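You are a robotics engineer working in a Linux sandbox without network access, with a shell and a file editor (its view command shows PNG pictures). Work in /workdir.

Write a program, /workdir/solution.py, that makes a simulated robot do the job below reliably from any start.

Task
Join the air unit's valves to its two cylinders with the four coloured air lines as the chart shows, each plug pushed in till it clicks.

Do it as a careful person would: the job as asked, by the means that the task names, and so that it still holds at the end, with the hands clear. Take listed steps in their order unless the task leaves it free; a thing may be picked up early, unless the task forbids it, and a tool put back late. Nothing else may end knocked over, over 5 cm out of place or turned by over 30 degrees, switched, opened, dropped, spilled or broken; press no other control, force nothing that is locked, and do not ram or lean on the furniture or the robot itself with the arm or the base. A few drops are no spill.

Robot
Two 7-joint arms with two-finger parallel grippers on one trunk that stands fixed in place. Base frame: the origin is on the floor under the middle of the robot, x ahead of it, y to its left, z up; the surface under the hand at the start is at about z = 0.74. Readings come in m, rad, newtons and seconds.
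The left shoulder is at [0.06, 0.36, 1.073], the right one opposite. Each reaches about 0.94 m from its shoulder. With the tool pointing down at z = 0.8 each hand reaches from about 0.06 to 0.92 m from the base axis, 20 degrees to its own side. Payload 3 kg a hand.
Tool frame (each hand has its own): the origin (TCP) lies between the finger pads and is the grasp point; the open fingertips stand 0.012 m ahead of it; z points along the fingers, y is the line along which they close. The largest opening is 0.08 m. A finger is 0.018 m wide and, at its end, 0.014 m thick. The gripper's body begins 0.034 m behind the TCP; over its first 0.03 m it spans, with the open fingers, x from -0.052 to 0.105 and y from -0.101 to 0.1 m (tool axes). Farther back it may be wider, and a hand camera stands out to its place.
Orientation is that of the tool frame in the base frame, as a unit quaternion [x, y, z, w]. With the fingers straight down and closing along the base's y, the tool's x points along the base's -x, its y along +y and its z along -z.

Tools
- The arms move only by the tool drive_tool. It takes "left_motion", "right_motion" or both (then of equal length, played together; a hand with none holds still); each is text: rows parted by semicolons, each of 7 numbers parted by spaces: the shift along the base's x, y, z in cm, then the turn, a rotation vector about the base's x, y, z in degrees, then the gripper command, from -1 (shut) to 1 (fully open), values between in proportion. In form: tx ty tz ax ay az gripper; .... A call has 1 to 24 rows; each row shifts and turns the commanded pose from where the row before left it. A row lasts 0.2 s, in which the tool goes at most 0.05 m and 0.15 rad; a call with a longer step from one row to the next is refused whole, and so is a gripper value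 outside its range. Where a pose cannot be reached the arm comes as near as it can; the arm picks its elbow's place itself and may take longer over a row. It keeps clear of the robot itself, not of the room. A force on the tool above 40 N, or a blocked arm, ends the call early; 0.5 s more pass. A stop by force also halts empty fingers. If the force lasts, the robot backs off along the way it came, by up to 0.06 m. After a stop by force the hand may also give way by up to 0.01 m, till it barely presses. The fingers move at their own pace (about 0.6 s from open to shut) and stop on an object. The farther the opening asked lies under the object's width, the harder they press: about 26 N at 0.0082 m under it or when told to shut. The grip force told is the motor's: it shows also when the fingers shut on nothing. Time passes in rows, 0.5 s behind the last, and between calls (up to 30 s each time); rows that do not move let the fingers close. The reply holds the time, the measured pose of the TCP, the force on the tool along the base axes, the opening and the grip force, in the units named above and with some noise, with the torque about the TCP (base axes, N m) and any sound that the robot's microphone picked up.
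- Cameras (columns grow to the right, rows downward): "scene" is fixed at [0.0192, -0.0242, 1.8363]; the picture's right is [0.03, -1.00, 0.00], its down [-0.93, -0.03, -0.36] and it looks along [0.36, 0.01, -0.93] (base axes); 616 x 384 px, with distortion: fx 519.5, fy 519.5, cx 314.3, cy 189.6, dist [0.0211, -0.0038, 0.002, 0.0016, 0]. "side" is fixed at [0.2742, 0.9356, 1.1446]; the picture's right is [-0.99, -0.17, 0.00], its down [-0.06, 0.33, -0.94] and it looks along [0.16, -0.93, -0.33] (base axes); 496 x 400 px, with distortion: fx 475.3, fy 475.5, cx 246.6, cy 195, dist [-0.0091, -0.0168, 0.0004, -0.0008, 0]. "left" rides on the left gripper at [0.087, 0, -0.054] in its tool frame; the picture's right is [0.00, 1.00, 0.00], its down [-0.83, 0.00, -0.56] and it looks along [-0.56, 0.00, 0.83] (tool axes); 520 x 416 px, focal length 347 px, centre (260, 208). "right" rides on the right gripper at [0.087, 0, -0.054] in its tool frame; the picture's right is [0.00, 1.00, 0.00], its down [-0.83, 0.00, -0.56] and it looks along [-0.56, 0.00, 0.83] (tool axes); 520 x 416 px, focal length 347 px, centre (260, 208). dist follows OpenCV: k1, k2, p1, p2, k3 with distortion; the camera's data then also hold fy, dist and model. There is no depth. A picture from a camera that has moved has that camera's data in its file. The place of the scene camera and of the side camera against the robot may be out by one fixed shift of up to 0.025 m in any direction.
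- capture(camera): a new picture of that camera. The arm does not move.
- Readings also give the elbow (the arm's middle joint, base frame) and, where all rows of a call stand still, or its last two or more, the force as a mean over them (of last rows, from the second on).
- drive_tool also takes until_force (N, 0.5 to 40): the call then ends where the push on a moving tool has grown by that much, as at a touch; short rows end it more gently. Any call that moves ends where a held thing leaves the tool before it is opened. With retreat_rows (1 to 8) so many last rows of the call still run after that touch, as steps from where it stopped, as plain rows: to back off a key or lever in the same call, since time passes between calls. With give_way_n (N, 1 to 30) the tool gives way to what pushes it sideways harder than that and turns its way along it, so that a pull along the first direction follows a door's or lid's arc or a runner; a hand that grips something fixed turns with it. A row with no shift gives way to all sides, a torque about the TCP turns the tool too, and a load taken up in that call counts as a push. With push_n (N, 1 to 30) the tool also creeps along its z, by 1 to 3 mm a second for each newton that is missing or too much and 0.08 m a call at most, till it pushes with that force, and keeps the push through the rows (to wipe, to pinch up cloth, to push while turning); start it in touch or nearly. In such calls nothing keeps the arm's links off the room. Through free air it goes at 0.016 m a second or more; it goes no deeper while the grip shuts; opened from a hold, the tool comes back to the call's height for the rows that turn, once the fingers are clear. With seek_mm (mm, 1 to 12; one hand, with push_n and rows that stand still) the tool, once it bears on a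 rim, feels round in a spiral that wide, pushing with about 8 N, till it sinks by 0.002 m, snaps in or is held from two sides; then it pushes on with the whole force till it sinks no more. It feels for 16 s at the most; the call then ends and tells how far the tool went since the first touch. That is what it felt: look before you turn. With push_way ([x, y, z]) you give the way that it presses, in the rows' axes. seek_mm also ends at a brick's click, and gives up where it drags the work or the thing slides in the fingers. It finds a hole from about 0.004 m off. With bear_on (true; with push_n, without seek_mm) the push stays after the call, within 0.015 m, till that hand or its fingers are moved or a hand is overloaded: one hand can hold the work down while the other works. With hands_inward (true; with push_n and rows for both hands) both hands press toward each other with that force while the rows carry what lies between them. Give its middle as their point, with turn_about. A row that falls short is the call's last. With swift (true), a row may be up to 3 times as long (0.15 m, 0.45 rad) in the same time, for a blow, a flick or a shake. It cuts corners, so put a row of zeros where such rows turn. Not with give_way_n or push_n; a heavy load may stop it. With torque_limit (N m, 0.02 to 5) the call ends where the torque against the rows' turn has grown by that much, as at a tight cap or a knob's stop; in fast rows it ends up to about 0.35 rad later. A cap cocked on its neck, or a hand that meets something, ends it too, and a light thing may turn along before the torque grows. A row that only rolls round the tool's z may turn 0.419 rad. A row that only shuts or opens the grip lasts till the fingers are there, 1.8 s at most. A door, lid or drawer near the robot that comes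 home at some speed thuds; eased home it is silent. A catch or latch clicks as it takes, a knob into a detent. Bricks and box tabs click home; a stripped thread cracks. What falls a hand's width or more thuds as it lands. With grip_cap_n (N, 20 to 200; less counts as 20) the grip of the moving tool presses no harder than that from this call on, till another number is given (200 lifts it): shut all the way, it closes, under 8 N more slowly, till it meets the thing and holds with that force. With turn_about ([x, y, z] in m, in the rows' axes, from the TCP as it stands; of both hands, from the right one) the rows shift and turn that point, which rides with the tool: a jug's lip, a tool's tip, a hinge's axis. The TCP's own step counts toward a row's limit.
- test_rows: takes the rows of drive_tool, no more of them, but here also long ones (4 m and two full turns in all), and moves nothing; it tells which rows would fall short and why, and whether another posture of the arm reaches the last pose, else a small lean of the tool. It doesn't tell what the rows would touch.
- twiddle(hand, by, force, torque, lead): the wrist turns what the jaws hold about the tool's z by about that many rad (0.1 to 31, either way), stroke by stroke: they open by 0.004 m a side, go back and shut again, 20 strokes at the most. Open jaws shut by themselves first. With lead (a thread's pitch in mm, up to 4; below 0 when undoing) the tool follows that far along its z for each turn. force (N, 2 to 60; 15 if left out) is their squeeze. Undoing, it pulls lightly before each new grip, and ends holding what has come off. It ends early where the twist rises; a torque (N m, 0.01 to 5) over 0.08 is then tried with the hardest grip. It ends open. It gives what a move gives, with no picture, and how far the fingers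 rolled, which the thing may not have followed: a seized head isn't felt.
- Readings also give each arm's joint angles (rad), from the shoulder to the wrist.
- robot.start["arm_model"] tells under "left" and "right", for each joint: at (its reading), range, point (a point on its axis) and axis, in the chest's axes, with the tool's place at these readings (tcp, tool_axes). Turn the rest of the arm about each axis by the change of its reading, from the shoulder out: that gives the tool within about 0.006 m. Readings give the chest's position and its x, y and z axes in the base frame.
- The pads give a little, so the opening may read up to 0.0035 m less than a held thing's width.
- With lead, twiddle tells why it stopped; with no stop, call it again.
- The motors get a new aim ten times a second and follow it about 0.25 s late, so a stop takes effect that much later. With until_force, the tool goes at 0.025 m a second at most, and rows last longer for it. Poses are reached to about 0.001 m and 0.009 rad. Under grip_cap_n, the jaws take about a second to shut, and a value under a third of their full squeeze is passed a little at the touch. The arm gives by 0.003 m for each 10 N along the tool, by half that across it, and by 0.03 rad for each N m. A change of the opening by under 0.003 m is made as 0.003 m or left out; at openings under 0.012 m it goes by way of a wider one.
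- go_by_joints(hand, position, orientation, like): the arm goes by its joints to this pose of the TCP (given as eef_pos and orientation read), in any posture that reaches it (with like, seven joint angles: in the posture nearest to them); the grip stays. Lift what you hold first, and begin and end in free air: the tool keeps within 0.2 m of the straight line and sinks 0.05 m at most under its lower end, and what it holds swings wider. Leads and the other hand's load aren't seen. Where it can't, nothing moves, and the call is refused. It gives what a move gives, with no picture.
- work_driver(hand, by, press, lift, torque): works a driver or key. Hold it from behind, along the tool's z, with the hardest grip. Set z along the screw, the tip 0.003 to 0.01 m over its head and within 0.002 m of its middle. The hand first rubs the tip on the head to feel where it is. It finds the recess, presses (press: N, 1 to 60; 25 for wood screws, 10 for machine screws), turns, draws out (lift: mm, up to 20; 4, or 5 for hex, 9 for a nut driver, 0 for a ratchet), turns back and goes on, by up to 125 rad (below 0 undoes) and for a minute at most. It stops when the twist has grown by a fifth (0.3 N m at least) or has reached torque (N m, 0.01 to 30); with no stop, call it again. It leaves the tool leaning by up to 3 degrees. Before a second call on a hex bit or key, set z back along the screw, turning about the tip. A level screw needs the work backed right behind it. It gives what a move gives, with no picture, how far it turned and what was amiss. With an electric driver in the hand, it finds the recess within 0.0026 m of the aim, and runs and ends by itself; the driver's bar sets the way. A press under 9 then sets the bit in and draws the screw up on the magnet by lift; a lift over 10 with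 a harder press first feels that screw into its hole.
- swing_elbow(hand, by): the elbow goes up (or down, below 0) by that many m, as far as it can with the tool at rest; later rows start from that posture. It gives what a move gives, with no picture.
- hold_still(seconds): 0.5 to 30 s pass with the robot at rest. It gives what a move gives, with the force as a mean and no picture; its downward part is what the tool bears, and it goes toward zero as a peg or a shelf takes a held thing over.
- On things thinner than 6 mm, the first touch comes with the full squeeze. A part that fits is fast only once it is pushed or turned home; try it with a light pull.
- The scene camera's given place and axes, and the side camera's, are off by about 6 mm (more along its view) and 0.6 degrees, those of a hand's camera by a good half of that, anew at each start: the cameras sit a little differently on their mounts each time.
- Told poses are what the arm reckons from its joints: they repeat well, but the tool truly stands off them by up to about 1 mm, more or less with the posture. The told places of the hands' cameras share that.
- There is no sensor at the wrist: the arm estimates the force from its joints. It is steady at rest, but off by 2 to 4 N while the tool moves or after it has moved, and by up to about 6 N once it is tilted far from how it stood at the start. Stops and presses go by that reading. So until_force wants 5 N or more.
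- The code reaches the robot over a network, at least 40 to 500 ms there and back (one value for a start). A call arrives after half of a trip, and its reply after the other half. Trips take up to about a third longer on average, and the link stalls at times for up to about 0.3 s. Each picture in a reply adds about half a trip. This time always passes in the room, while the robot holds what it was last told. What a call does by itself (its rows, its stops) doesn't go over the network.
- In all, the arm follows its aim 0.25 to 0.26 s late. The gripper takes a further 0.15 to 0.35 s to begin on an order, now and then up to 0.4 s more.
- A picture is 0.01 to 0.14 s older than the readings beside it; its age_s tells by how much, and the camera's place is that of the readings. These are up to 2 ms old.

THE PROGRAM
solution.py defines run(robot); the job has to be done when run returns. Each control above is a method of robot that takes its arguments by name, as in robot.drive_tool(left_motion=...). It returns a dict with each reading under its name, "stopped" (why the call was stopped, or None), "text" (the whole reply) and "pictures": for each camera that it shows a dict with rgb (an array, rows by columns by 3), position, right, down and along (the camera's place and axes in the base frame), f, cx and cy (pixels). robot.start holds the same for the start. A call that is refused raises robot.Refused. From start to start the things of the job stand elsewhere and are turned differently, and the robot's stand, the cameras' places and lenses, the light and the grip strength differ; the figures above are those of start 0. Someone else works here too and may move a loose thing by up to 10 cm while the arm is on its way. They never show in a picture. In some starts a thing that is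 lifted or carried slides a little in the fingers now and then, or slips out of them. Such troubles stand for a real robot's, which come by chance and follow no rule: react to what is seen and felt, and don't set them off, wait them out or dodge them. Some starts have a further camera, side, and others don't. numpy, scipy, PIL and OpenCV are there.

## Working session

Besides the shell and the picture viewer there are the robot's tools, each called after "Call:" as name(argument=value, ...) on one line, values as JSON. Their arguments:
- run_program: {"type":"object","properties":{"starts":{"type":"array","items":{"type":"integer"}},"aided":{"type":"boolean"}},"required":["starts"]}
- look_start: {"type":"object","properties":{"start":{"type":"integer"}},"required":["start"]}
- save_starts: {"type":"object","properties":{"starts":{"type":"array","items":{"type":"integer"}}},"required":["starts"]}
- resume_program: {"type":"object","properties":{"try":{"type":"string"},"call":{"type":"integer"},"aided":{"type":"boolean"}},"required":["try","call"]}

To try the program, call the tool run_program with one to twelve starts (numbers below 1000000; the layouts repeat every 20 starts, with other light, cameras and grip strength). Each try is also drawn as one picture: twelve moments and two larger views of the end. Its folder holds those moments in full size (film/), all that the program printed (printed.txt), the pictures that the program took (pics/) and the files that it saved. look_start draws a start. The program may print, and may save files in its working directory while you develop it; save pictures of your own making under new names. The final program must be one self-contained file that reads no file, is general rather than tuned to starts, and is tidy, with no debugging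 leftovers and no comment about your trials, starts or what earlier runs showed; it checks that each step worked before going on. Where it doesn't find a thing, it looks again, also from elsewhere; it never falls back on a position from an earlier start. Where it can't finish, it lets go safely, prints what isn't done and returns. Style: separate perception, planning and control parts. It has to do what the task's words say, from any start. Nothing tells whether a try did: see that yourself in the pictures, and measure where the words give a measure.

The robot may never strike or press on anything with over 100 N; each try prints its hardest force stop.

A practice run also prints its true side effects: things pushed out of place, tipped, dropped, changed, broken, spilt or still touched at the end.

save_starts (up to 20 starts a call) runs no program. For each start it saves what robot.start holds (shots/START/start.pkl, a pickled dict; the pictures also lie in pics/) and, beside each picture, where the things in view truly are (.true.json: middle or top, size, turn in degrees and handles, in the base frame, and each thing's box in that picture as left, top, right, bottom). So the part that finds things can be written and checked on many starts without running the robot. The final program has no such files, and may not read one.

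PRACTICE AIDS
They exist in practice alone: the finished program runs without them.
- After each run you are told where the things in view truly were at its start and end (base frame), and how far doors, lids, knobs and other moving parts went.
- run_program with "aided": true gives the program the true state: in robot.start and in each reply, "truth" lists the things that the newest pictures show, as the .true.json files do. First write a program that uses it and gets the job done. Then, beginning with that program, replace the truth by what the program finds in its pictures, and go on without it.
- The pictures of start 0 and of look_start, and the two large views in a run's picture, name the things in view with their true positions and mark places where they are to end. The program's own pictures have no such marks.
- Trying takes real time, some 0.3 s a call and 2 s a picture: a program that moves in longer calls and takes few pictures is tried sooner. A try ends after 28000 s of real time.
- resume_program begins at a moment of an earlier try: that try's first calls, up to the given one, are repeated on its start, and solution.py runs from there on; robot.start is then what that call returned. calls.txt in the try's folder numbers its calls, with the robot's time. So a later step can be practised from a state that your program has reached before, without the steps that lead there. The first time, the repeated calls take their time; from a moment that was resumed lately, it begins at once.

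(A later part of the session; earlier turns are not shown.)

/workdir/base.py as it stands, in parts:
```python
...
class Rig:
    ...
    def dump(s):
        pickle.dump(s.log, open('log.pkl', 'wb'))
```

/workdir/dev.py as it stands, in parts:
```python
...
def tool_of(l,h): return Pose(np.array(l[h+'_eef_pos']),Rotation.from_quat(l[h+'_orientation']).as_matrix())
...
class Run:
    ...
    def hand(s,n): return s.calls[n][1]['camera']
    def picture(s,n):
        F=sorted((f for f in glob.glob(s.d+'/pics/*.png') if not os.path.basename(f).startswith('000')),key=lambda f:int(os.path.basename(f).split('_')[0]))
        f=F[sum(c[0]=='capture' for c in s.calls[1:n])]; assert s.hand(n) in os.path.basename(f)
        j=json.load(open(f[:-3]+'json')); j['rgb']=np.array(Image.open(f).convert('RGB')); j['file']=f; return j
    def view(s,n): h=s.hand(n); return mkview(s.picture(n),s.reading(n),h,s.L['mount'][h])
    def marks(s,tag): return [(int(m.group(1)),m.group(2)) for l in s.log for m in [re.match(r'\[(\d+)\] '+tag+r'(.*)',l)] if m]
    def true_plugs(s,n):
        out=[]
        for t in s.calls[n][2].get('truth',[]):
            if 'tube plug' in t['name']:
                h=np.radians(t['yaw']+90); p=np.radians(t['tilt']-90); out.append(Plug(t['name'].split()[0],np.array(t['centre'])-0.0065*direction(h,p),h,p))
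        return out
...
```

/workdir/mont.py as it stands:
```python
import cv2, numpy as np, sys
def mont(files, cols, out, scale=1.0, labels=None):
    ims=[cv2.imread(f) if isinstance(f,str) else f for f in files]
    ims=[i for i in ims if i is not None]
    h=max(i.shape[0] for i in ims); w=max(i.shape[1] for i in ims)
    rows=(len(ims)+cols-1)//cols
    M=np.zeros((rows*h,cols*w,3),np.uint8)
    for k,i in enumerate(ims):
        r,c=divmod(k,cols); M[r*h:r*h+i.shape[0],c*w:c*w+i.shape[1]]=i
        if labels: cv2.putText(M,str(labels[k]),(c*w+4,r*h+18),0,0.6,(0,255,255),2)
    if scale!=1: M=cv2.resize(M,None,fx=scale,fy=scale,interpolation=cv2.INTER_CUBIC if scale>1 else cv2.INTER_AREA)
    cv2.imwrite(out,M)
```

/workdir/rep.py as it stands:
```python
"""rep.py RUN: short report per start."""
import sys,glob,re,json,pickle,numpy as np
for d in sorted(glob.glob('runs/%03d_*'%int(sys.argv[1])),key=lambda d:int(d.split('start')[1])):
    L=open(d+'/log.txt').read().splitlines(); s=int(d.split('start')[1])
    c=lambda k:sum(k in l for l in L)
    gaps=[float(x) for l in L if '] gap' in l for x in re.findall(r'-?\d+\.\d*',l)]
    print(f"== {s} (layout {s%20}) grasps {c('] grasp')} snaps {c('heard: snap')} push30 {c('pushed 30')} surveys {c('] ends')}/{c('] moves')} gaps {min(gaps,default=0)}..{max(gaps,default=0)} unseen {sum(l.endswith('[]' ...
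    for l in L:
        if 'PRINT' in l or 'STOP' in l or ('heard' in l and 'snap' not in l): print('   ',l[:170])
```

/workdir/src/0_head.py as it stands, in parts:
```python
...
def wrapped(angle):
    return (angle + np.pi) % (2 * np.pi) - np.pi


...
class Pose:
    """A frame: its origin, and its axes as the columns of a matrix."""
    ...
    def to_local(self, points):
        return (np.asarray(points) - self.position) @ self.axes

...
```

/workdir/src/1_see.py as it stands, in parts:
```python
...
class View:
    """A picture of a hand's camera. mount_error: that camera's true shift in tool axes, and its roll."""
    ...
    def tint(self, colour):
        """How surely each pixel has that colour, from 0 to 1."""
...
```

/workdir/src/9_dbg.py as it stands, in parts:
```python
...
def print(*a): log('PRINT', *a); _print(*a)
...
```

Call:
run_program(starts=[0,5,11,12,18,24,26,27], aided=true)

```text
start 0: the program ran to its end; ended at 375 s after 195 calls; force stops 0; side effects: none; picture: runs/011_start0/film.png
truly, at the start (base frame, m): blue air line middle [0.473, -0.372, 0.743]; blue tube plug middle [0.556, -0.321, 0.747], turned -71.0 degrees; blue tube plug middle [0.57, -0.362, 0.747], turned -71.0 degrees; red air line middle [0.525, 0.463, 0.743]; red tube plug middle [0.617, 0.428, 0.747], turned -124.0 degrees; red tube plug middle [0.592, 0.392, 0.747], turned -124.0 degrees; yellow air line middle [0.363, 0.3, 0.743]; yellow tube plug middle [0.453, 0.338, 0.747], turned -80.0 degrees; yellow tube plug middle [0.461, 0.295, 0.747], turned -80.0 degrees; green air line middle [0.295, -0.468, 0.743]; green tube plug middle [0.381, -0.423, 0.747], turned -75.0 degrees; green tube plug middle [0.392, -0.465, 0.747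], turned -75.0 degrees; air line chart middle [0.668, -0.044, 0.875], turned -100.0 degrees; levelling foot middle [0.858, -0.421, 0.775], turned -87.0 degrees; tied tube coil middle [0.85, 0.41, 0.751], turned -160.0 degrees
truly, at the end (base frame, m): blue air line middle [0.34, 0.083, 0.761]; blue tube plug middle [0.432, 0.118, 0.782], turned -90.0 degrees; blue tube plug middle [0.431, 0.047, 0.782], turned -91.0 degrees; red air line middle [0.347, 0.097, 0.766]; red tube plug middle [0.432, 0.186, 0.782], turned -90.0 degrees; red tube plug middle [0.431, 0.009, 0.782], turned -90.0 degrees; yellow air line middle [0.347, -0.116, 0.766]; yellow tube plug middle [0.431, -0.029, 0.782], turned -90.0 degrees; yellow tube plug middle [0.431, -0.206, 0.782], turned -90.0 degrees; green air line middle [0.34, -0.103, 0.761]; green tube plug middle [0.431, -0.067, 0.782], turned -91.0 degrees; green tube plug middle [0.431, -0.139, 0.782], turned -89.0 degrees
Setback: the right hand ended 0.039 m short (stopped in row 5 (right hand): the held thing left the tool; the commanded pose is now the measured one)

start 5: the program ran to its end; ended at 295 s after 152 calls; force stops 0; side effects: none; picture: runs/011_start5/film.png
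truly, at the start (base frame, m): blue air line middle [0.509, -0.15, 0.746]; blue tube plug middle [0.605, -0.125, 0.747], turned -93.0 degrees; blue tube plug middle [0.603, -0.169, 0.747], turned -93.0 degrees; red air line middle [0.415, 0.501, 0.743]; red tube plug middle [0.496, 0.555, 0.747], turned -69.0 degrees; red tube plug middle [0.512, 0.514, 0.747], turned -69.0 degrees; yellow air line middle [0.312, 0.431, 0.743]; yellow tube plug middle [0.409, 0.442, 0.747], turned -96.0 degrees; yellow tube plug middle [0.404, 0.398, 0.747], turned -96.0 degrees; green air line middle [0.501, -0.325, 0.743]; green tube plug middle [0.579, -0.266, 0.747], turned -66.0 degrees; green tube plug middle [0.597, -0.307, 0.747], turned -66.0 degrees; air line chart middle [0.742, 0.121, 0.875], turned -93.0 degrees; tied tube coil middle [0.85, 0.51, 0.751], turned -160.0 degrees
truly, at the end (base frame, m): blue air line middle [0.341, 0.176, 0.763]; blue tube plug middle [0.431, 0.218, 0.782], turned -92.0 degrees; blue tube plug middle [0.432, 0.147, 0.782], turned -90.0 degrees; red air line middle [0.266, 0.113, 0.746]; red tube plug middle [0.166, 0.124, 0.635], turned 43.0 degrees; red tube plug middle [0.431, 0.109, 0.782], turned -92.0 degrees; yellow air line middle [0.314, 0.024, 0.752]; yellow tube plug middle [0.431, 0.071, 0.782], turned -90.0 degrees; yellow tube plug middle [0.336, -0.104, 0.747], turned -150.0 degrees; green air line middle [0.34, 0.001, 0.761]; green tube plug middle [0.431, 0.033, 0.782], turned -90.0 degrees; green tube plug middle [0.431, -0.038, 0.782], turned -90.0 degrees
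Setback: from close by, the yellow plug is not where it can be taken
Not done: the left hand ended 0.397 m short (no stop was told)

start 11: the program ran to its end; ended at 340 s after 166 calls; force stops 0; side effects: none; picture: runs/011_start11/film.png
truly, at the start (base frame, m): blue air line middle [0.588, -0.282, 0.743]; blue tube plug middle [0.665, -0.222, 0.747], turned -65.0 degrees; blue tube plug middle [0.683, -0.262, 0.747], turned -65.0 degrees; red air line middle [0.542, 0.417, 0.743]; red tube plug middle [0.624, 0.471, 0.747], turned -70.0 degrees; red tube plug middle [0.639, 0.429, 0.747], turned -69.0 degrees; yellow air line middle [0.463, 0.372, 0.744]; yellow tube plug middle [0.561, 0.375, 0.747], turned -101.0 degrees; yellow tube plug middle [0.551, 0.329, 0.747], turned -103.0 degrees; green air line middle [0.55, -0.382, 0.743]; green tube plug middle [0.648, -0.38, 0.747], turned -102.0 degrees; green tube plug middle [0.639, -0.423, 0.747], turned -102.0 degrees; air line chart middle [0.804, 0.013, 0.875], turned -87.0 degrees
truly, at the end (base frame, m): blue air line middle [0.44, 0.134, 0.761]; blue tube plug middle [0.531, 0.168, 0.782], turned -92.0 degrees; blue tube plug middle [0.531, 0.097, 0.781], turned -92.0 degrees; red air line middle [0.448, 0.149, 0.766]; red tube plug middle [0.531, 0.236, 0.782], turned -91.0 degrees; red tube plug middle [0.531, 0.059, 0.782], turned -91.0 degrees; yellow air line middle [0.447, -0.067, 0.766]; yellow tube plug middle [0.531, 0.021, 0.782], turned -91.0 degrees; yellow tube plug middle [0.531, -0.156, 0.782], turned -91.0 degrees; green air line middle [0.44, -0.053, 0.761]; green tube plug middle [0.531, -0.017, 0.782], turned -90.0 degrees; green tube plug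 middle [0.531, -0.088, 0.782], turned -90.0 degrees

start 12: the program ran to its end; ended at 654 s after 317 calls; force stops 0; side effects: none; picture: runs/011_start12/film.png
truly, at the start (base frame, m): blue air line middle [0.301, -0.396, 0.743]; blue tube plug middle [0.391, -0.36, 0.747], turned -81.0 degrees; blue tube plug middle [0.398, -0.403, 0.747], turned -81.0 degrees; red air line middle [0.397, 0.307, 0.743]; red tube plug middle [0.473, 0.369, 0.747], turned -64.0 degrees; red tube plug middle [0.492, 0.33, 0.747], turned -64.0 degrees; yellow air line middle [0.507, 0.186, 0.747]; yellow tube plug middle [0.589, 0.231, 0.747], turned -67.0 degrees; yellow tube plug middle [0.607, 0.19, 0.747], turned -67.0 degrees; green air line middle [0.501, -0.528, 0.743]; green tube plug middle [0.564, -0.454, 0.747], turned -54.0 degrees; green tube plug middle [0.59, -0.489, 0.747], turned -54.0 degrees; air line chart middle [0.728, -0.097, 0.875], turned -84.0 degrees; tied tube coil middle [0.85, 0.36, 0.751], turned -160.0 degrees
truly, at the end (base frame, m): blue air line middle [0.342, 0.043, 0.76]; blue tube plug middle [0.431, 0.068, 0.782], turned -90.0 degrees; blue tube plug middle [0.431, -0.003, 0.782], turned -91.0 degrees; red air line middle [0.347, 0.048, 0.766]; red tube plug middle [0.431, 0.136, 0.782], turned -91.0 degrees; red tube plug middle [0.431, -0.041, 0.782], turned -90.0 degrees; yellow air line middle [0.347, -0.163, 0.768]; yellow tube plug middle [0.431, -0.079, 0.782], turned -90.0 degrees; yellow tube plug middle [0.431, -0.256, 0.782], turned -90.0 degrees; green air line middle [0.34, -0.147, 0.761]; green tube plug middle [0.431, -0.117, 0.782], turned -90.0 degrees; green tube plug middle [0.431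, -0.188, 0.782], turned -91.0 degrees
Setback: the green plug has slid between the fingers
Setback: the green plug has slid between the fingers
Setback: the right hand ended 0.113 m short (no stop was told)
Setback: the green plug did not click into LIFT OUT
Setback: the right hand ended 0.124 m short (no stop was told)
Setback: the right hand ended 0.055 m short (no stop was told)
Setback: the right hand ended 0.044 m short (no stop was told)
Setback: the blue plug did not click into 1A
Setback: the right hand ended 0.140 m short (no stop was told)

start 18: the program ran to its end; ended at 371 s after 182 calls; force stops 1, the hardest at 40 N; side effects: none; picture: runs/011_start18/film.png
truly, at the start (base frame, m): blue air line middle [0.493, -0.343, 0.743]; blue tube plug middle [0.592, -0.333, 0.747], turned -103.0 degrees; blue tube plug middle [0.582, -0.376, 0.747], turned -103.0 degrees; red air line middle [0.536, 0.229, 0.745]; red tube plug middle [0.613, 0.227, 0.747], turned -77.0 degrees; red tube plug middle [0.623, 0.184, 0.747], turned -77.0 degrees; yellow air line middle [0.459, 0.326, 0.743]; yellow tube plug middle [0.554, 0.302, 0.747], turned -117.0 degrees; yellow tube plug middle [0.534, 0.263, 0.747], turned -117.0 degrees; green air line middle [0.431, -0.409, 0.743]; green tube plug middle [0.528, -0.419, 0.747], turned -109.0 degrees; green tube plug middle [0.514, -0.461, 0.747], turned -109.0 degrees; air line chart middle [0.745, -0.098, 0.875], turned -82.0 degrees
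truly, at the end (base frame, m): blue air line middle [0.341, 0.025, 0.761]; blue tube plug middle [0.431, 0.068, 0.782], turned -92.0 degrees; blue tube plug middle [0.431, -0.003, 0.782], turned -89.0 degrees; red air line middle [0.354, 0.065, 0.764]; red tube plug middle [0.432, 0.136, 0.782], turned -90.0 degrees; red tube plug middle [0.431, -0.041, 0.782], turned -91.0 degrees; yellow air line middle [0.347, -0.166, 0.766]; yellow tube plug middle [0.431, -0.079, 0.782], turned -91.0 degrees; yellow tube plug middle [0.431, -0.256, 0.782], turned -90.0 degrees; green air line middle [0.34, -0.151, 0.76]; green tube plug middle [0.431, -0.117, 0.782], turned -90.0 degrees; green tube plug middle [0.431, -0.188, 0.782], turned -91.0 degrees
Setback: the red plug has slid between the fingers

start 24: the program ran to its end; ended at 515 s after 251 calls; force stops 0; side effects: none; picture: runs/011_start24/film.png
truly, at the start (base frame, m): blue air line middle [0.579, -0.239, 0.743]; blue tube plug middle [0.679, -0.234, 0.747], turned -112.0 degrees; blue tube plug middle [0.663, -0.274, 0.747], turned -111.0 degrees; red air line middle [0.608, 0.32, 0.743]; red tube plug middle [0.689, 0.361, 0.747], turned -62.0 degrees; red tube plug middle [0.71, 0.322, 0.747], turned -62.0 degrees; yellow air line middle [0.409, 0.393, 0.743]; yellow tube plug middle [0.501, 0.362, 0.747], turned -122.0 degrees; yellow tube plug middle [0.478, 0.324, 0.747], turned -122.0 degrees; green air line middle [0.44, -0.383, 0.743]; green tube plug middle [0.527, -0.34, 0.747], turned -77.0 degrees; green tube plug middle [0.537, -0.383, 0.747], turned -77.0 degrees; air line chart middle [0.869, 0.026, 0.875], turned -96.0 degrees
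truly, at the end (base frame, m): blue air line middle [0.442, 0.118, 0.762]; blue tube plug middle [0.531, 0.168, 0.782], turned -90.0 degrees; blue tube plug middle [0.531, 0.097, 0.782], turned -90.0 degrees; red air line middle [0.428, 0.109, 0.752]; red tube plug middle [0.491, 0.202, 0.747], turned -38.0 degrees; red tube plug middle [0.531, 0.059, 0.782], turned -91.0 degrees; yellow air line middle [0.448, -0.062, 0.766]; yellow tube plug middle [0.531, 0.021, 0.782], turned -89.0 degrees; yellow tube plug middle [0.531, -0.156, 0.782], turned -92.0 degrees; green air line middle [0.44, -0.055, 0.761]; green tube plug middle [0.531, -0.017, 0.782], turned -89.0 degrees; green tube plug middle [0.531, -0.088, 0.782], turned -90.0 degrees
Setback: the yellow plug has slid between the fingers
Setback: no loose plug can be taken
Setback: no loose plug can be taken
Setback: no loose plug can be taken
Setback: no loose plug can be taken
Setback: no loose plug can be taken
Setback: no loose plug can be taken
Setback: no loose plug can be taken
Setback: no loose plug can be taken
Setback: no loose plug can be taken
Setback: no loose plug can be taken
Setback: no loose plug can be taken
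Setback: no loose plug can be taken
Setback: no loose plug can be taken
Setback: no loose plug can be taken

start 26: the program ran to its end; ended at 401 s after 170 calls; force stops 0; side effects: none; picture: runs/011_start26/film.png
truly, at the start (base frame, m): blue air line middle [0.454, -0.204, 0.743]; blue tube plug middle [0.548, -0.229, 0.747], turned -118.0 degrees; blue tube plug middle [0.528, -0.268, 0.747], turned -118.0 degrees; red air line middle [0.515, 0.421, 0.743]; red tube plug middle [0.578, 0.495, 0.747], turned -53.0 degrees; red tube plug middle [0.605, 0.46, 0.747], turned -53.0 degrees; yellow air line middle [0.665, 0.351, 0.743]; yellow tube plug middle [0.763, 0.35, 0.747], turned -103.0 degrees; yellow tube plug middle [0.753, 0.307, 0.747], turned -103.0 degrees; green air line middle [0.622, -0.291, 0.743]; green tube plug middle [0.716, -0.267, 0.747], turned -89.0 degrees; green tube plug middle [0.717, -0.31, 0.747], turned -89.0 degrees; air line chart middle [0.876, -0.005, 0.875], turned -98.0 degrees
truly, at the end (base frame, m): blue air line middle [0.491, 0.132, 0.761]; blue tube plug middle [0.581, 0.168, 0.782], turned -91.0 degrees; blue tube plug middle [0.581, 0.097, 0.782], turned -90.0 degrees; red air line middle [0.497, 0.149, 0.766]; red tube plug middle [0.581, 0.236, 0.782], turned -91.0 degrees; red tube plug middle [0.581, 0.059, 0.782], turned -91.0 degrees; yellow air line middle [0.497, -0.067, 0.766]; yellow tube plug middle [0.581, 0.021, 0.782], turned -90.0 degrees; yellow tube plug middle [0.581, -0.156, 0.782], turned -90.0 degrees; green air line middle [0.491, -0.051, 0.761]; green tube plug middle [0.581, -0.017, 0.782], turned -90.0 degrees; green tube plug middle [0.581, -0.088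, 0.782], turned -91.0 degrees

start 27: the program ran to its end; ended at 364 s after 172 calls; force stops 0; side effects: none; picture: runs/011_start27/film.png
truly, at the start (base frame, m): blue air line middle [0.485, -0.19, 0.743]; blue tube plug middle [0.58, -0.21, 0.747], turned -115.0 degrees; blue tube plug middle [0.562, -0.25, 0.747], turned -115.0 degrees; red air line middle [0.628, 0.495, 0.743]; red tube plug middle [0.726, 0.498, 0.747], turned -102.0 degrees; red tube plug middle [0.717, 0.454, 0.747], turned -102.0 degrees; yellow air line middle [0.611, 0.367, 0.743]; yellow tube plug middle [0.693, 0.403, 0.747], turned -64.0 degrees; yellow tube plug middle [0.712, 0.364, 0.747], turned -64.0 degrees; green air line middle [0.632, -0.362, 0.743]; green tube plug middle [0.696, -0.288, 0.747], turned -54.0 degrees; green tube plug middle [0.722, -0.324, 0.747], turned -54.0 degrees
truly, at the end (base frame, m): blue air line middle [0.491, 0.181, 0.761]; blue tube plug middle [0.582, 0.218, 0.782], turned -90.0 degrees; blue tube plug middle [0.582, 0.147, 0.782], turned -90.0 degrees; red air line middle [0.498, 0.198, 0.766]; red tube plug middle [0.581, 0.286, 0.782], turned -91.0 degrees; red tube plug middle [0.582, 0.109, 0.782], turned -90.0 degrees; yellow air line middle [0.498, -0.012, 0.766]; yellow tube plug middle [0.581, 0.07, 0.782], turned -88.0 degrees; yellow tube plug middle [0.581, -0.107, 0.782], turned -89.0 degrees; green air line middle [0.49, -0.004, 0.76]; green tube plug middle [0.581, 0.033, 0.782], turned -90.0 degrees; green tube plug middle [0.581, -0.038, 0.781], turned -90.0 degrees
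```

```bash
cd /workdir && python3 rep.py 11 | grep -v "no loose" ; echo; grep -v -E "gap|snap|touch|pushed|\] down" runs/011_start5/log.txt | cut -c1-230 | tail -22
```

```text
== 0 (layout 0) grasps 9 snaps 8 push30 1 surveys 9/9 gaps -1.2..5.3 unseen 1
    [48]     STOP stopped in row 5 (right hand): the held thing left the tool; the commanded pose is now the measured one
    [48] PRINT Setback: the right hand ended 0.039 m short (stopped in row 5 (right hand): the held thing left the tool; the commanded pose is now the measured one)
== 5 (layout 5) grasps 6 snaps 6 push30 1 surveys 14/7 gaps -0.4..1.1 unseen 0
    [151] PRINT Setback: from close by, the yellow plug is not where it can be taken
    [152] PRINT Not done: the left hand ended 0.397 m short (no stop was told)
== 11 (layout 11) grasps 8 snaps 8 push30 4 surveys 8/8 gaps -0.1..1.6 unseen 1
== 12 (layout 12) grasps 12 snaps 8 push30 8 surveys 17/17 gaps -3.1..2.7 unseen 1
    [47] PRINT Setback: the green plug has slid between the fingers
    [71] PRINT Setback: the green plug has slid between the fingers
    [82] PRINT Setback: the right hand ended 0.113 m short (no stop was told)
    [107] PRINT Setback: the green plug did not click into LIFT OUT
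    [118] PRINT Setback: the right hand ended 0.124 m short (no stop was told)
    [142] PRINT Setback: the right hand ended 0.055 m short (no stop was told)
    [149] PRINT Setback: the right hand ended 0.044 m short (no stop was told)
    [194] PRINT Setback: the blue plug did not click into 1A
    [293] PRINT Setback: the right hand ended 0.140 m short (no stop was told)
== 18 (layout 18) grasps 9 snaps 8 push30 3 surveys 9/9 gaps 0.4..1.9 unseen 2
    [17]     STOP stopped in row 6 (right hand): the force on the tool passed its limit at 40 N (the readings are from after the stop); the commanded pose is now the measured
    [117] PRINT Setback: the red plug has slid between the fingers
== 24 (layout 4) grasps 8 snaps 7 push30 2 surveys 22/22 gaps -0.2..1.9 unseen 0
    [84] PRINT Setback: the yellow plug has slid between the fingers
== 26 (layout 6) grasps 8 snaps 8 push30 2 surveys 8/8 gaps -0.4..1.1 unseen 1
== 27 (layout 7) grasps 8 snaps 8 push30 4 surveys 8/8 gaps -0.0..1.7 unseen 1

[74] ends {'red': [(0.063, 0.419, 21), (0.047, 0.46, 21)], 'yellow': [(-0.044, 0.307, -7), (-0.039, 0.35, -7)], 'blue': [(-0.12, 0.153, 50)]}
[74] moves [('blue', 'left', False, 1, 0.8, -0.7), ('blue', 'right', False, 1, 1.4, -0.7), ('yellow', 'left', False, 4, 7.8, -1.0), ('yellow', 'left', False, 7, 7.8, 1.0)]
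[76] grasp blue moved [-0.   1.7] skew 0 lean 6 open 0.026 cost 0.0 clear 0.02
[81] held (array([-0.2,  0.5, -0.2]), -1.3)
[91] ends {'red': [(0.063, 0.419, 20), (0.048, 0.461, 20)], 'yellow': [(-0.043, 0.307, -7), (-0.039, 0.351, -6)]}
[91] moves [('red', 'left', False, 3, 3.9, 1.0), ('red', 'left', False, 0, 4.5, -1.0), ('yellow', 'left', False, 4, 4.8, -1.0), ('yellow', 'left', False, 7, 4.8, 1.0)]
[93] grasp red moved [-0.2  1.9] skew 0 lean 6 open 0.026 cost 0.0 clear 0.0749
[101] held (array([0.2, 0.1, 0.4]), -0.1)
[111] ends {'red': [], 'yellow': [(-0.043, 0.307, -6), (-0.039, 0.351, -7)]}
[114] ends {'red': [], 'yellow': [(-0.269, 0.515, 90), (-0.27, 0.624, 112), (-0.039, 0.351, -7), (-0.043, 0.307, -6)]}
[117] ends {'red': [], 'yellow': [(-0.269, 0.515, 90), (-0.043, 0.307, -7), (-0.039, 0.351, -6), (-0.27, 0.624, 112)]}
[120] ends {'red': [], 'yellow': [(-0.038, 0.351, -7), (-0.043, 0.308, -7), (-0.269, 0.515, 90), (-0.27, 0.624, 112)]}
[120] moves [('yellow', 'left', False, 4, 4.1, -1.0), ('yellow', 'left', False, 4, 4.4, -1.0), ('yellow', 'left', False, 7, 4.8, 1.0), ('yellow', 'left', False, 4, 4.9, -1.0)]
[122] grasp yellow moved [-2.1  1.2] skew 0 lean 6 open 0.026 cost 0.0 clear 0.0479
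[130] held (array([-0.1,  0.2, -0.1]), -0.4)
[140] ends {'red': [], 'yellow': [(-0.11, -0.188, -61)]}
[143] ends {'red': [], 'yellow': [(-0.275, 0.452, 87), (-0.27, 0.516, -90), (-0.275, 0.563, 90), (-0.271, 0.624, 111), (-0.11, -0.188, -61)]}
[146] ends {'red': [], 'yellow': [(-0.11, -0.188, -61), (-0.275, 0.452, 87), (-0.27, 0.516, -90), (-0.275, 0.563, 90), (-0.271, 0.624, 111)]}
[149] ends {'red': [], 'yellow': [(-0.11, -0.188, -61), (-0.275, 0.452, 87), (-0.27, 0.516, -90), (-0.275, 0.563, 90), (-0.271, 0.624, 111)]}
[149] moves [('yellow', 'left', False, 7, 1.4, 1.0), ('yellow', 'right', False, 7, 1.5, 0.6), ('yellow', 'left', False, 7, 1.5, -1.0), ('yellow', 'left', False, 7, 1.7, -1.0)]
[151] PRINT Setback: from close by, the yellow plug is not where it can be taken
[152] PRINT Not done: the left hand ended 0.397 m short (no stop was told)
```

View /workdir/runs/011_start5/film.png

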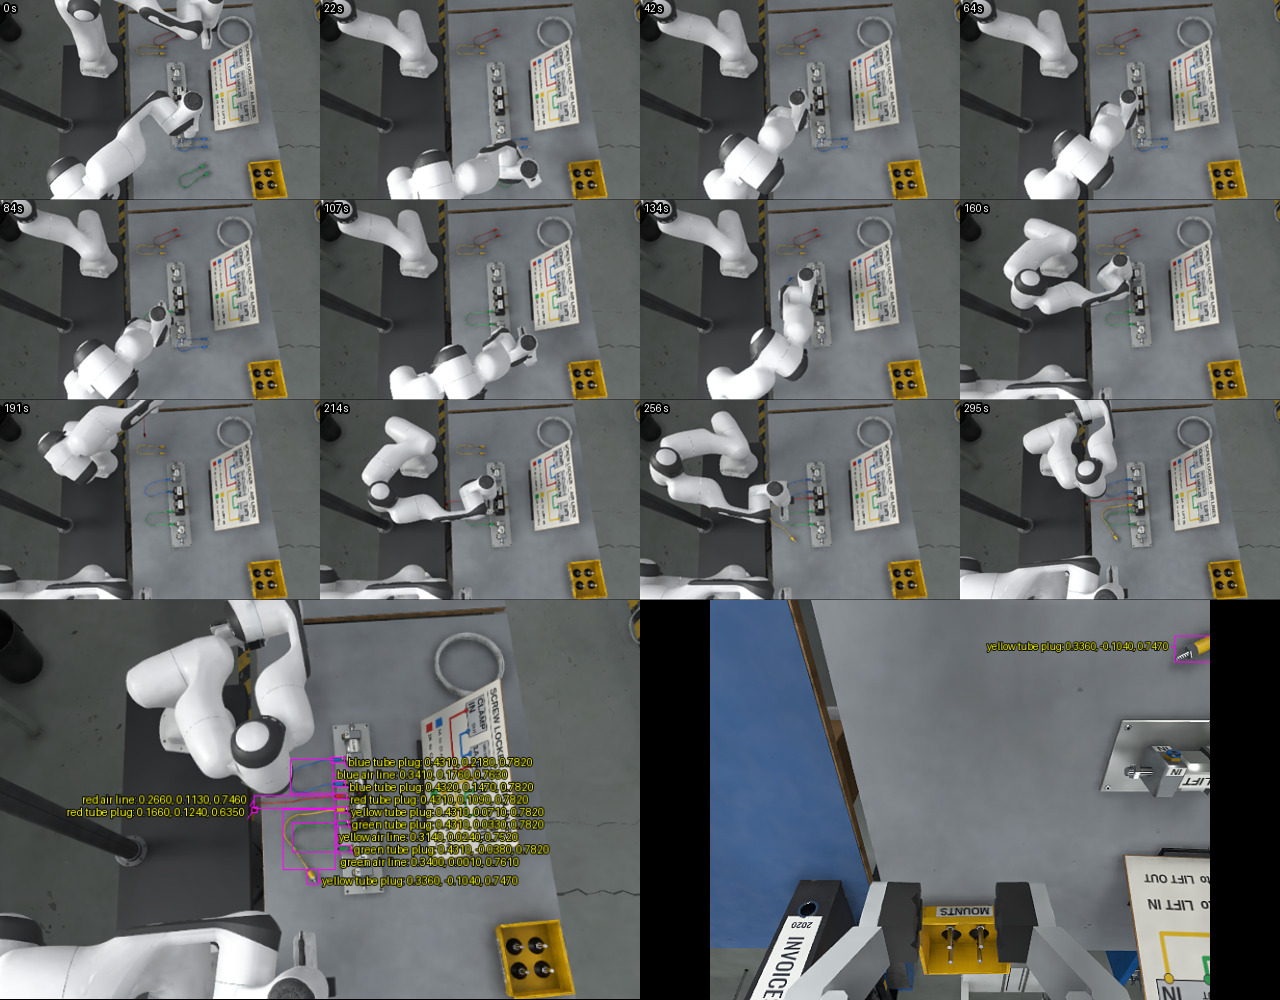

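```bash
cd /workdir && cat > tr.py <<'E'
from dev import *
import sys
np.set_printoptions(precision=3,suppress=True,linewidth=200)
R=Run(sys.argv[1]); a,b=int(sys.argv[2]),int(sys.argv[3]); h=sys.argv[4]; c=sys.argv[5] if len(sys.argv)>5 else None
F=R.unit.frame
for n in range(a,min(b+1,len(R.calls))):
    k,arg,o=R.calls[n]
    if k=='capture': continue
    t=tool_of(o,h); rows=len(arg.get(h+'_motion','').split(';'))
    s=f"{n} r{rows} {'U' if 'until_force' in arg else 'P' if 'push_n' in arg else ' '} tcp {F.to_local(t.position)} h{round(np.degrees(t.heading))} o{o[h+'_opening']}"
    if c=='j': s+=f" j {o[h+'_joint angles']} "+' | '.join(l[:150] for l in o['text'].splitlines() if ('short' in l or 'reach' in l or 'limit' in l))
    elif c: s+=' '+' '.join(f"{F.to_local(p.centre)} h{round(np.degrees(wrapped(p.heading)))} p{round(np.degrees(p.pitch))}" for p in R.true_plugs(n) if p.colour==c)
    print(s)
E
python3 tr.py 011_start5 93 102 left red; python3 tr.py 011_start5 140 152 left j; echo; python3 tr.py 011_start12 78 84 right j;  python3 tr.py 011_start12 116 120 right j; python3 tr.py 011_start12 140 150 right j
```

```text
94 r5   tcp [0.061 0.42  0.039] h21 o0.0258 [0.048 0.463 0.007] h21 p0 [0.064 0.422 0.007] h21 p0
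95 r5 U tcp [0.061 0.421 0.015] h21 o0.0258 [0.048 0.463 0.007] h21 p0 [0.064 0.422 0.007] h21 p0
96 r3   tcp [0.061 0.421 0.015] h21 o0.0124 [0.048 0.463 0.007] h21 p0 [0.064 0.422 0.008] h21 p0
97 r19   tcp [-0.069  0.42   0.369] h0 o0.0124 [-0.138  0.406  0.069] h-178 p-87 [-0.067  0.42   0.362] h0 p0
98 r11   tcp [-0.066  0.167  0.37 ] h0 o0.0124 [-0.151  0.168  0.07 ] h179 p-87 [-0.064  0.167  0.363] h0 p0
99 r18   tcp [-0.15   0.018  0.095] h0 o0.0124 [-0.231  0.038 -0.194] h127 p-87 [-0.148  0.018  0.088] h0 p1
100 r7   tcp [-0.055  0.019  0.075] h0 o0.0124 [-0.257  0.034 -0.131] h104 p-86 [-0.053  0.019  0.068] h0 p0
102 r6   tcp [-0.044  0.019  0.05 ] h0 o0.0124 [-0.257  0.033 -0.128] h103 p-88 [-0.042  0.018  0.042] h0 p0
141 r7   tcp [-0.139  0.46   0.36 ] h0 o0.0237 j [-1.152, -0.744, 0.476, 2.576, 0.145, 1.426, -0.845] 
144 r9   tcp [-0.08  0.17  0.33] h0 o0.0237 j [-0.815, -0.93, 0.894, 2.519, 0.599, 1.644, -0.328] 
147 r9   tcp [0.02 0.42 0.36] h0 o0.0237 j [-1.269, -0.494, 0.819, 2.314, 0.312, 1.286, -0.637] 
150 r15   tcp [-0.27   0.517  0.104] h-90 o0.0396 j [-1.81, -0.3, 0.841, 3.035, 0.621, 0.48, -3.154] 
152 r15   tcp [-0.235  0.468  0.116] h-78 o0.0396 j [-1.96, -1.386, 1.538, 3.035, 1.51, 1.473, -3.213] left hand out of reach, approached as far as the arm can: row 2 (row 2: joint 4 at its end (1 is at the shoulder); short by 0.009 m and 0.035 rad)

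79 r9   tcp [-0.14 -0.28  0.39] h-1 o0.0241 j [-2.025, 1.353, 2.517, 2.66, -0.567, 1.791, 0.862] 
82 r10   tcp [-0.137 -0.206  0.209] h-32 o0.04 j [-1.967, 1.178, 2.15, 3.032, -0.997, 1.244, 1.649] right hand out of reach, approached as far as the arm can: row 6 (row 6: the arm would meet the robot's body; short by 0.036 m and 0.105 rad)
83 r12   tcp [-0.01  -0.151  0.19 ] h-1 o0.04 j [-1.414, 0.934, 1.747, 2.618, -1.084, 1.112, 1.155] 
118 r9   tcp [-0.135 -0.242  0.225] h-27 o0.04 j [-2.068, 1.339, 2.159, 3.032, -0.997, 1.398, 1.466] right hand out of reach, approached as far as the arm can: row 5 (row 5: the arm would meet the robot's body; short by 0.039 m and 0.105 rad)
119 r12   tcp [-0.011 -0.15   0.189] h-1 o0.04 j [-1.395, 1.018, 1.738, 2.613, -1.14, 1.178, 1.189] 
142 r9   tcp [-0.068 -0.332  0.155] h7 o0.04 j [-2.372, 0.677, 1.988, 2.96, -1.014, 0.696, 0.438] right hand out of reach, approached as far as the arm can: row 6 (row 6: the arm would meet the robot's body; short by 0.011 m and 0.0 rad)
143 r12   tcp [-0.01 -0.15  0.19] h-1 o0.04 j [-1.745, 0.374, 2.066, 2.686, -0.522, 0.709, 0.773] 
146 r9   tcp [-0.14  -0.279  0.39 ] h-1 o0.04 j [-2.238, 1.22, 2.606, 2.679, -0.452, 1.681, 0.688] 
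149 r9   tcp [-0.063 -0.335  0.146] h8 o0.04 j [-2.361, 0.59, 1.969, 2.957, -1.002, 0.609, 0.408] right hand out of reach, approached as far as the arm can: row 7 (row 7: the arm would meet the robot's body; short by 0.044 m and 0.035 rad)
150 r12   tcp [-0.01 -0.15  0.19] h0 o0.04 j [-1.773, 0.358, 2.098, 2.688, -0.487, 0.7, 0.745] 
```

```bash
cd /workdir && grep -v -E "ends|snap" runs/011_start12/log.txt | cut -c1-150 | head -62
```

```text
[8] unit [ 0.4421 -0.0611  0.74  ] -> [ 0.4423 -0.0605  0.7397] -0.63 [0, 1, 2, 4, 5, 6, 7]
[10] chart [ 0.309 -0.032  0.   ] 7 {'red': (3, 0), 'yellow': (4, 7), 'green': (5, 6), 'blue': (2, 1)}
[13] moves [('green', 'right', False, 5, 4.1, -1.0), ('blue', 'right', False, 2, 4.1, 1.0), ('green', 'right', False, 6, 4.7, 1.0), ('blue', 'right', 
[15] grasp green moved [ 0.8 -2.4] skew 0 lean 6 open 0.026 cost 0.0 clear 0.0687
[18] down False [ 0.2 -0.4 -0.6] opening 0.0127
[23] held (array([-0.2, -0.2,  0.5]), -3.6)
[25] touch [-14.1   0.4  -0.7] 0 True
[26] pushed 22 [-1.5  0.5 -1.2] 1
[30] gap 5 [1.4]
[33] moves [('green', 'right', False, 6, 0.8, 0.7), ('green', 'left', False, 6, 1.3, 0.7), ('blue', 'right', False, 2, 4.1, 1.0), ('red', 'left', Fals
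[35] grasp green moved [ 1.9 -0.6] skew 0 lean 6 open 0.026 cost 0.0 clear 0.0137
[38] down False [ 0.3 -0.   0. ] opening 0.0127
[40] held (array([-0.7, -0.2,  1.5]), -9.9)
[42] touch [-11.9  -0.4  -0.3] 0 True
[43] pushed 22 [-1.4  3.6  1.3] 0
[44] pushed 30 [10.5  5.5  6. ] 0
[47] held (array([ 3.6, -0.4, -0.5]), 32.3)
[47] PRINT Setback: the green plug has slid between the fingers
[54] gap 5 [1.2]
[57] moves [('green', 'left', False, 6, 1.5, 0.8), ('green', 'right', False, 6, 1.0, 0.8), ('blue', 'right', False, 2, 4.1, 1.0), ('blue', 'right', Fa
[59] grasp green moved [ 3.2 -2. ] skew 12 lean 6 open 0.03 cost 0.21 clear 0.0157
[62] down False [ 0.2 -0.1  0.3] opening 0.0129
[64] held (array([-0.5,  0. ,  1.3]), -8.1)
[66] touch [-9.8  0.6 -1.2] 0 True
[67] pushed 22 [-0.2  3.7  2.4] 0
[68] pushed 30 [10.9  2.5 10.3] 0
[71] held (array([ 2. ,  0.4, -0.3]), 17.5)
[71] PRINT Setback: the green plug has slid between the fingers
[78] gap 5 [1.3]
[81] moves [('green', 'right', False, 6, 0.8, 0.7), ('green', 'left', False, 6, 1.3, 0.7), ('blue', 'right', False, 2, 4.1, 1.0), ('red', 'left', Fals
[82] PRINT Setback: the right hand ended 0.113 m short (no stop was told)
[85] gap 5 [1.7]
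[88] moves [('green', 'left', False, 6, 1.3, 0.7), ('green', 'right', False, 6, 0.8, 0.7), ('blue', 'right', False, 2, 4.1, 1.0), ('red', 'left', Fals
[90] grasp green moved [ 2.9 -2.2] skew 0 lean 6 open 0.026 cost 0.0 clear 0.0349
[93] down False [ 0.2  0.2 -0.6] opening 0.0129
[95] held (array([-0.6,  0.2,  0.5]), -7.2)
[97] touch [-9.4  0.2 -0.2] 0 True
[98] pushed 22 [-3.6  0.5 -3.6] 0
[99] pushed 30 [-0.9  1.3 -2.5] 0
[102] held (array([-0.6,  0. ,  1.6]), -10.1)
[104] touch [-7.5  0.  -0.5] 0 True
[105] pushed 22 [-1.5  0.3 -4.2] 0
[106] pushed 30 [-0.8  1.  -3.6] 0
[107] PRINT Setback: the green plug did not click into LIFT OUT
[114] gap 5 [1.7]
[117] moves [('green', 'right', False, 6, 0.8, 0.7), ('green', 'left', False, 6, 1.4, 0.7), ('blue', 'right', False, 2, 4.1, 1.0), ('blue', 'right', F
[118] PRINT Setback: the right hand ended 0.124 m short (no stop was told)
[121] gap 5 [1.8]
[124] moves [('green', 'left', False, 6, 1.4, 0.7), ('blue', 'right', False, 2, 4.1, 1.0), ('blue', 'right', False, 1, 4.7, -1.0), ('green', 'right', 
[126] grasp green moved [ 3.5 -3. ] skew 0 lean 6 open 0.026 cost 0.0 clear 0.039
[129] down False [ 0.7 -0.2  0.8] opening 0.0127
[131] held (array([ 0.3, -0.1,  1.1]), -2.3)
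[133] touch [-3.7  0.6 -1.1] 0 True
[134] pushed 22 [ 3.5  0.9 -0.5] 1
[138] gap 5 [-1.1]
[138] gap 6 [-2.4]
[141] moves [('blue', 'right', False, 2, 4.1, 1.0), ('blue', 'right', False, 1, 4.7, -1.0), ('yellow', 'left', False, 4, 4.8, -1.0), ('yellow', 'left'
[142] PRINT Setback: the right hand ended 0.055 m short (no stop was told)
[145] gap 5 [0.9]
[145] gap 6 [0.4]
[148] moves [('blue', 'right', False, 2, 4.1, 1.0), ('blue', 'right', False, 1, 4.7, -1.0), ('yellow', 'left', False, 4, 4.8, -1.0), ('yellow', 'left'
[149] PRINT Setback: the right hand ended 0.044 m short (no stop was told)
```

```bash
cd /workdir && python3 tr.py 011_start12 36 47 right green | cut -c1-150; python3 tr.py 011_start12 91 107 left green | cut -c1-150; grep -E "unit|down|touch|pushed|held" runs/011_start11/log.txt | cut -c1-100 | head -40; head -8 runs/011_start18/log.txt | cut -c1-140; sed -n 108,125p runs/011_start5/calls.txt
```

```text
36 r5   tcp [-0.108 -0.182  0.04 ] h-49 o0.0257 [-0.017 -0.057  0.042] h0 p2 [-0.107 -0.183  0.007] h-48 p0
37 r6 U tcp [-0.108 -0.181  0.015] h-49 o0.0257 [-0.017 -0.057  0.042] h0 p2 [-0.107 -0.183  0.007] h-48 p0
38 r3   tcp [-0.108 -0.181  0.015] h-48 o0.0127 [-0.017 -0.057  0.042] h0 p2 [-0.107 -0.183  0.007] h-48 p0
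39 r12   tcp [-0.054 -0.128  0.075] h-1 o0.0127 [-0.017 -0.057  0.042] h0 p1 [-0.051 -0.128  0.067] h-1 p0
41 r5   tcp [-0.045 -0.129  0.051] h0 o0.0127 [-0.017 -0.057  0.042] h0 p1 [-0.041 -0.129  0.044] h0 p7
42 r11 U tcp [-0.032 -0.129  0.051] h0 o0.0127 [-0.017 -0.057  0.042] h0 p1 [-0.028 -0.129  0.044] h0 p8
43 r3 P tcp [-0.021 -0.125  0.052] h0 o0.0129 [-0.017 -0.057  0.042] h0 p1 [-0.019 -0.125  0.046] h3 p20
44 r3 P tcp [-0.009 -0.123  0.057] h0 o0.0131 [-0.017 -0.057  0.042] h0 p1 [-0.008 -0.123  0.051] h6 p36
45 r5   tcp [-0.033 -0.123  0.056] h0 o0.0131 [-0.017 -0.057  0.042] h0 p1 [-0.032 -0.123  0.05 ] h6 p36
46 r4   tcp [-0.056 -0.127  0.075] h-1 o0.0131 [-0.017 -0.057  0.042] h0 p1 [-0.056 -0.129  0.069] h4 p29
91 r5   tcp [-0.132 -0.164  0.04 ] h-51 o0.0259 [-0.017 -0.057  0.042] h0 p1 [-0.132 -0.166  0.007] h-51 p0
92 r6 U tcp [-0.131 -0.165  0.014] h-52 o0.0259 [-0.017 -0.057  0.042] h0 p1 [-0.132 -0.166  0.007] h-51 p0
93 r3   tcp [-0.132 -0.165  0.014] h-52 o0.0129 [-0.017 -0.057  0.042] h0 p1 [-0.132 -0.166  0.007] h-51 p0
94 r13   tcp [-0.055 -0.127  0.075] h-1 o0.0127 [-0.017 -0.057  0.042] h0 p1 [-0.055 -0.128  0.068] h-1 p1
96 r6   tcp [-0.044 -0.128  0.05 ] h-1 o0.0127 [-0.017 -0.057  0.042] h0 p1 [-0.042 -0.128  0.043] h-1 p8
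97 r11 U tcp [-0.029 -0.128  0.05 ] h-1 o0.0127 [-0.017 -0.057  0.042] h0 p1 [-0.028 -0.128  0.043] h-1 p8
98 r3 P tcp [-0.023 -0.127  0.046] h-1 o0.0127 [-0.017 -0.057  0.042] h0 p1 [-0.022 -0.128  0.04 ] h-1 p6
99 r3 P tcp [-0.021 -0.126  0.048] h-3 o0.0127 [-0.017 -0.057  0.042] h0 p1 [-0.021 -0.126  0.04 ] h-3 p5
100 r5   tcp [-0.047 -0.126  0.047] h-3 o0.0127 [-0.017 -0.057  0.042] h0 p1 [-0.047 -0.127  0.039] h-3 p3
101 r5   tcp [-0.055 -0.128  0.075] h0 o0.0127 [-0.017 -0.057  0.042] h0 p1 [-0.056 -0.128  0.069] h0 p-2
103 r6   tcp [-0.044 -0.128  0.051] h-1 o0.0127 [-0.017 -0.057  0.042] h0 p1 [-0.044 -0.128  0.044] h-2 p6
104 r11 U tcp [-0.027 -0.128  0.051] h-1 o0.0127 [-0.017 -0.057  0.042] h0 p1 [-0.028 -0.129  0.044] h-1 p6
105 r3 P tcp [-0.021 -0.128  0.047] h0 o0.0127 [-0.017 -0.057  0.042] h0 p1 [-0.022 -0.128  0.04 ] h-1 p6
106 r3 P tcp [-0.02  -0.127  0.048] h-2 o0.0127 [-0.017 -0.057  0.042] h0 p1 [-0.021 -0.127  0.04 ] h-2 p5
107 r5   tcp [-0.046 -0.126  0.047] h-2 o0.0127 [-0.017 -0.057  0.042] h0 p1 [-0.046 -0.127  0.04 ] h-2 p5
[8] unit [0.5424 0.0402 0.74  ] -> [0.5424 0.0393 0.7397] -0.16 [0, 1, 2, 3, 4, 5, 6, 7]
[18] down False [ 0.  -0.2  0.1] opening 0.0126
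[23] held (array([-0.2,  0. ,  0. ]), -1.6)
[25] touch [-11.8   0.   -0.5] 0 True
[26] pushed 22 [-0.8  0.3  0.1] 1
[38] down False [-0.3  0.5 -1.2] opening 0.0129
[40] held (array([-0.9,  0.1, -1.3]), -2.3)
[42] touch [-13.2   0.3   0.2] 0 True
[43] pushed 22 [-1.   0.2 -0.3] 1
[55] down False [ 0.2  0.1 -0.9] opening 0.0126
[60] held (array([-1.1,  0.4, -1.7]), -1.0)
[62] touch [-7.8 -0.1 -0.9] 0 True
[63] pushed 22 [-0.6  0.8 -1.1] 1
[75] down False [-0.3 -0.4  0.4] opening 0.0126
[77] held (array([-1. ,  0.3, -1.3]), -2.8)
[79] touch [-9.9 -0.1  0.3] 0 True
[80] pushed 22 [-8.1  1.4  0.9] 0
[81] pushed 30 [-3.5  1.2  2.2] 1
[93] down False [-0.2  0.1  1.1] opening 0.0124
[98] held (array([-0.1,  0.5,  0.2]), -1.7)
[100] touch [-6.3  0.3 -0.3] 0 True
[101] pushed 22 [-0.7  0.6  0.7] 1
[113] down False [ 0.8  0.3 -0.6] opening 0.0124
[115] held (array([-0.7,  0.7, -1. ]), -2.7)
[117] touch [-7.3 -0.2 -0.3] 0 True
[118] pushed 22 [-2.7  0.4 -0.8] 0
[119] pushed 30 [1.3 0.1 0.1] 1
[131] down False [-0.6  0.1  0.6] opening 0.0126
[136] held (array([-0.3,  0.4, -0.4]), -1.2)
[138] touch [-6.3 -0.2 -0.5] 0 True
[139] pushed 22 [-2.   0.9  0.7] 0
[140] pushed 30 [-0.7  0.6  0.8] 1
[152] down False [-0.   0.4  0.1] opening 0.0124
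[154] held (array([-0.4,  0.5, -0.4]), -1.5)
[156] touch [-8.   0.1 -0.1] 0 True
[157] pushed 22 [-3.9  0.7  0.8] 0
[158] pushed 30 [-0.9  0.6  1.1] 1
[8] unit [ 0.4423 -0.0608  0.74  ] -> [ 0.4423 -0.0608  0.7399] -0.06 [0, 1, 2, 3, 4, 5, 6, 7]
[10] chart [ 0.32  -0.034  0.   ] 8 {'red': (3, 0), 'yellow': (4, 7), 'green': (5, 6), 'blue': (2, 1)}
[13] ends {'red': [(0.163, 0.285, 13), (0.173, 0.242, 13)], 'yellow': [(0.085, 0.325, -25), (0.106, 0.365, -27)], 'green': [(0.062, -0.397, 
[13] moves [('green', 'right', False, 5, 3.9, -1.0), ('blue', 'right', False, 2, 4.2, 1.0), ('green', 'right', False, 6, 4.6, 1.0), ('blue',
[15] grasp green moved [ 2.8 -1.3] skew 0 lean 6 open 0.026 cost 0.0 clear 0.0373
[17]     STOP stopped in row 6 (right hand): the force on the tool passed its limit at 40 N (the readings are from after the stop); the comm
[18] down True [ 0.2  0.2 -0.9] opening 0.0127
[23] held (array([-1.1,  0.8, -1.9]), -0.2)
108 218.4 s capture
109 221.4 s drive_tool
110 221.6 s capture
111 221.9 s capture
112 224.3 s drive_tool
113 224.5 s capture
114 224.8 s capture
115 228.4 s drive_tool
116 228.6 s capture
117 228.9 s capture
118 232.7 s drive_tool
119 232.9 s capture
120 233.2 s capture
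121 237.5 s drive_tool
122 237.7 s capture
123 239.6 s drive_tool
124 241.3 s drive_tool
125 243.0 s drive_tool
```

```bash
cd /workdir && cat > t16.py <<'E'
from dev import *
from mont import mont
import sys
rows=[]
for d in sorted(glob.glob('runs/01[01]_*')):
    R=Run(d)
    for n,t in R.marks('held'):
        v=R.view(n); T=min(R.true_plugs(n),key=lambda p:np.linalg.norm(p.centre-v.tool.position))
        rows.append(dict(d=d,n=n,pic=R.picture(n),tool=(v.tool.position,v.tool.axes),opening=v.opening,mount=R.L['mount'][R.hand(n)],true=(T.colour,T.centre,T.heading,T.pitch),txt=t))
pickle.dump(rows,open('v/held.pkl','wb'))
bad=[r for r in rows if '011' in r['d']]
for r in bad: r['err']=float(r['txt'].split()[-1].rstrip(')'))-np.degrees(r['true'][3]) if 'None' not in r['txt'] else 99
print(len(rows),np.round(sorted(r['err'] for r in bad)))
bad.sort(key=lambda r:-abs(r['err']))
ims=[]
for r in bad[:8]:
    v=View(r['pic'],Pose(*r['tool']),r['opening'],r['mount']); c=r['true'][0]
    im=cv2.resize(r['pic']['rgb'][270:400,215:305,::-1],None,fx=2.2,fy=2.2,interpolation=cv2.INTER_CUBIC)
    t=cv2.resize((np.dstack([v.tint(c)]*3)*255).astype(np.uint8)[270:400,215:305],None,fx=2.2,fy=2.2)
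    ims.append(np.vstack([im,t])); print(r['d'],r['n'],r['txt'],round(np.degrees(r['true'][3])))
mont(ims,8,'v/a.png',1.0)
E
python3 t16.py
```

```text
115 [-10.  -9.  -8.  -8.  -5.  -5.  -4.  -4.  -4.  -4.  -3.  -3.  -3.  -3.
  -3.  -2.  -2.  -2.  -2.  -2.  -2.  -2.  -2.  -2.  -2.  -2.  -2.  -2.
  -2.  -2.  -2.  -2.  -2.  -2.  -2.  -2.  -2.  -1.  -1.  -1.  -1.  -1.
  -1.  -1.  -1.  -1.  -1.  -1.  -1.  -1.  -1.  -1.  -1.  -1.  -1.  -1.
  -1.  -1.  -1.  -1.  -1.  -0.  -0.  -0.  -0.  -0.  -0.  -0.  -0.   0.
   0.   0.   1.   1.   2.   3.]
runs/011_start12 40  (array([-0.7, -0.2,  1.5]), -9.9) 0
runs/011_start12 64  (array([-0.5,  0. ,  1.3]), -8.1) 1
runs/011_start12 95  (array([-0.6,  0.2,  0.5]), -7.2) 1
runs/011_start12 102  (array([-0.6,  0. ,  1.6]), -10.1) -2
runs/011_start26 85  (array([-1. ,  0.1, -2.5]), 3.6) 9
runs/011_start24 47  (array([-0.9,  0. ,  1.4]), -9.2) -4
runs/011_start24 40  (array([-0.5,  0.3,  0.1]), -4.0) 0
runs/011_start18 40  (array([-1.5,  0.6, -1.6]), -3.9) 0
```

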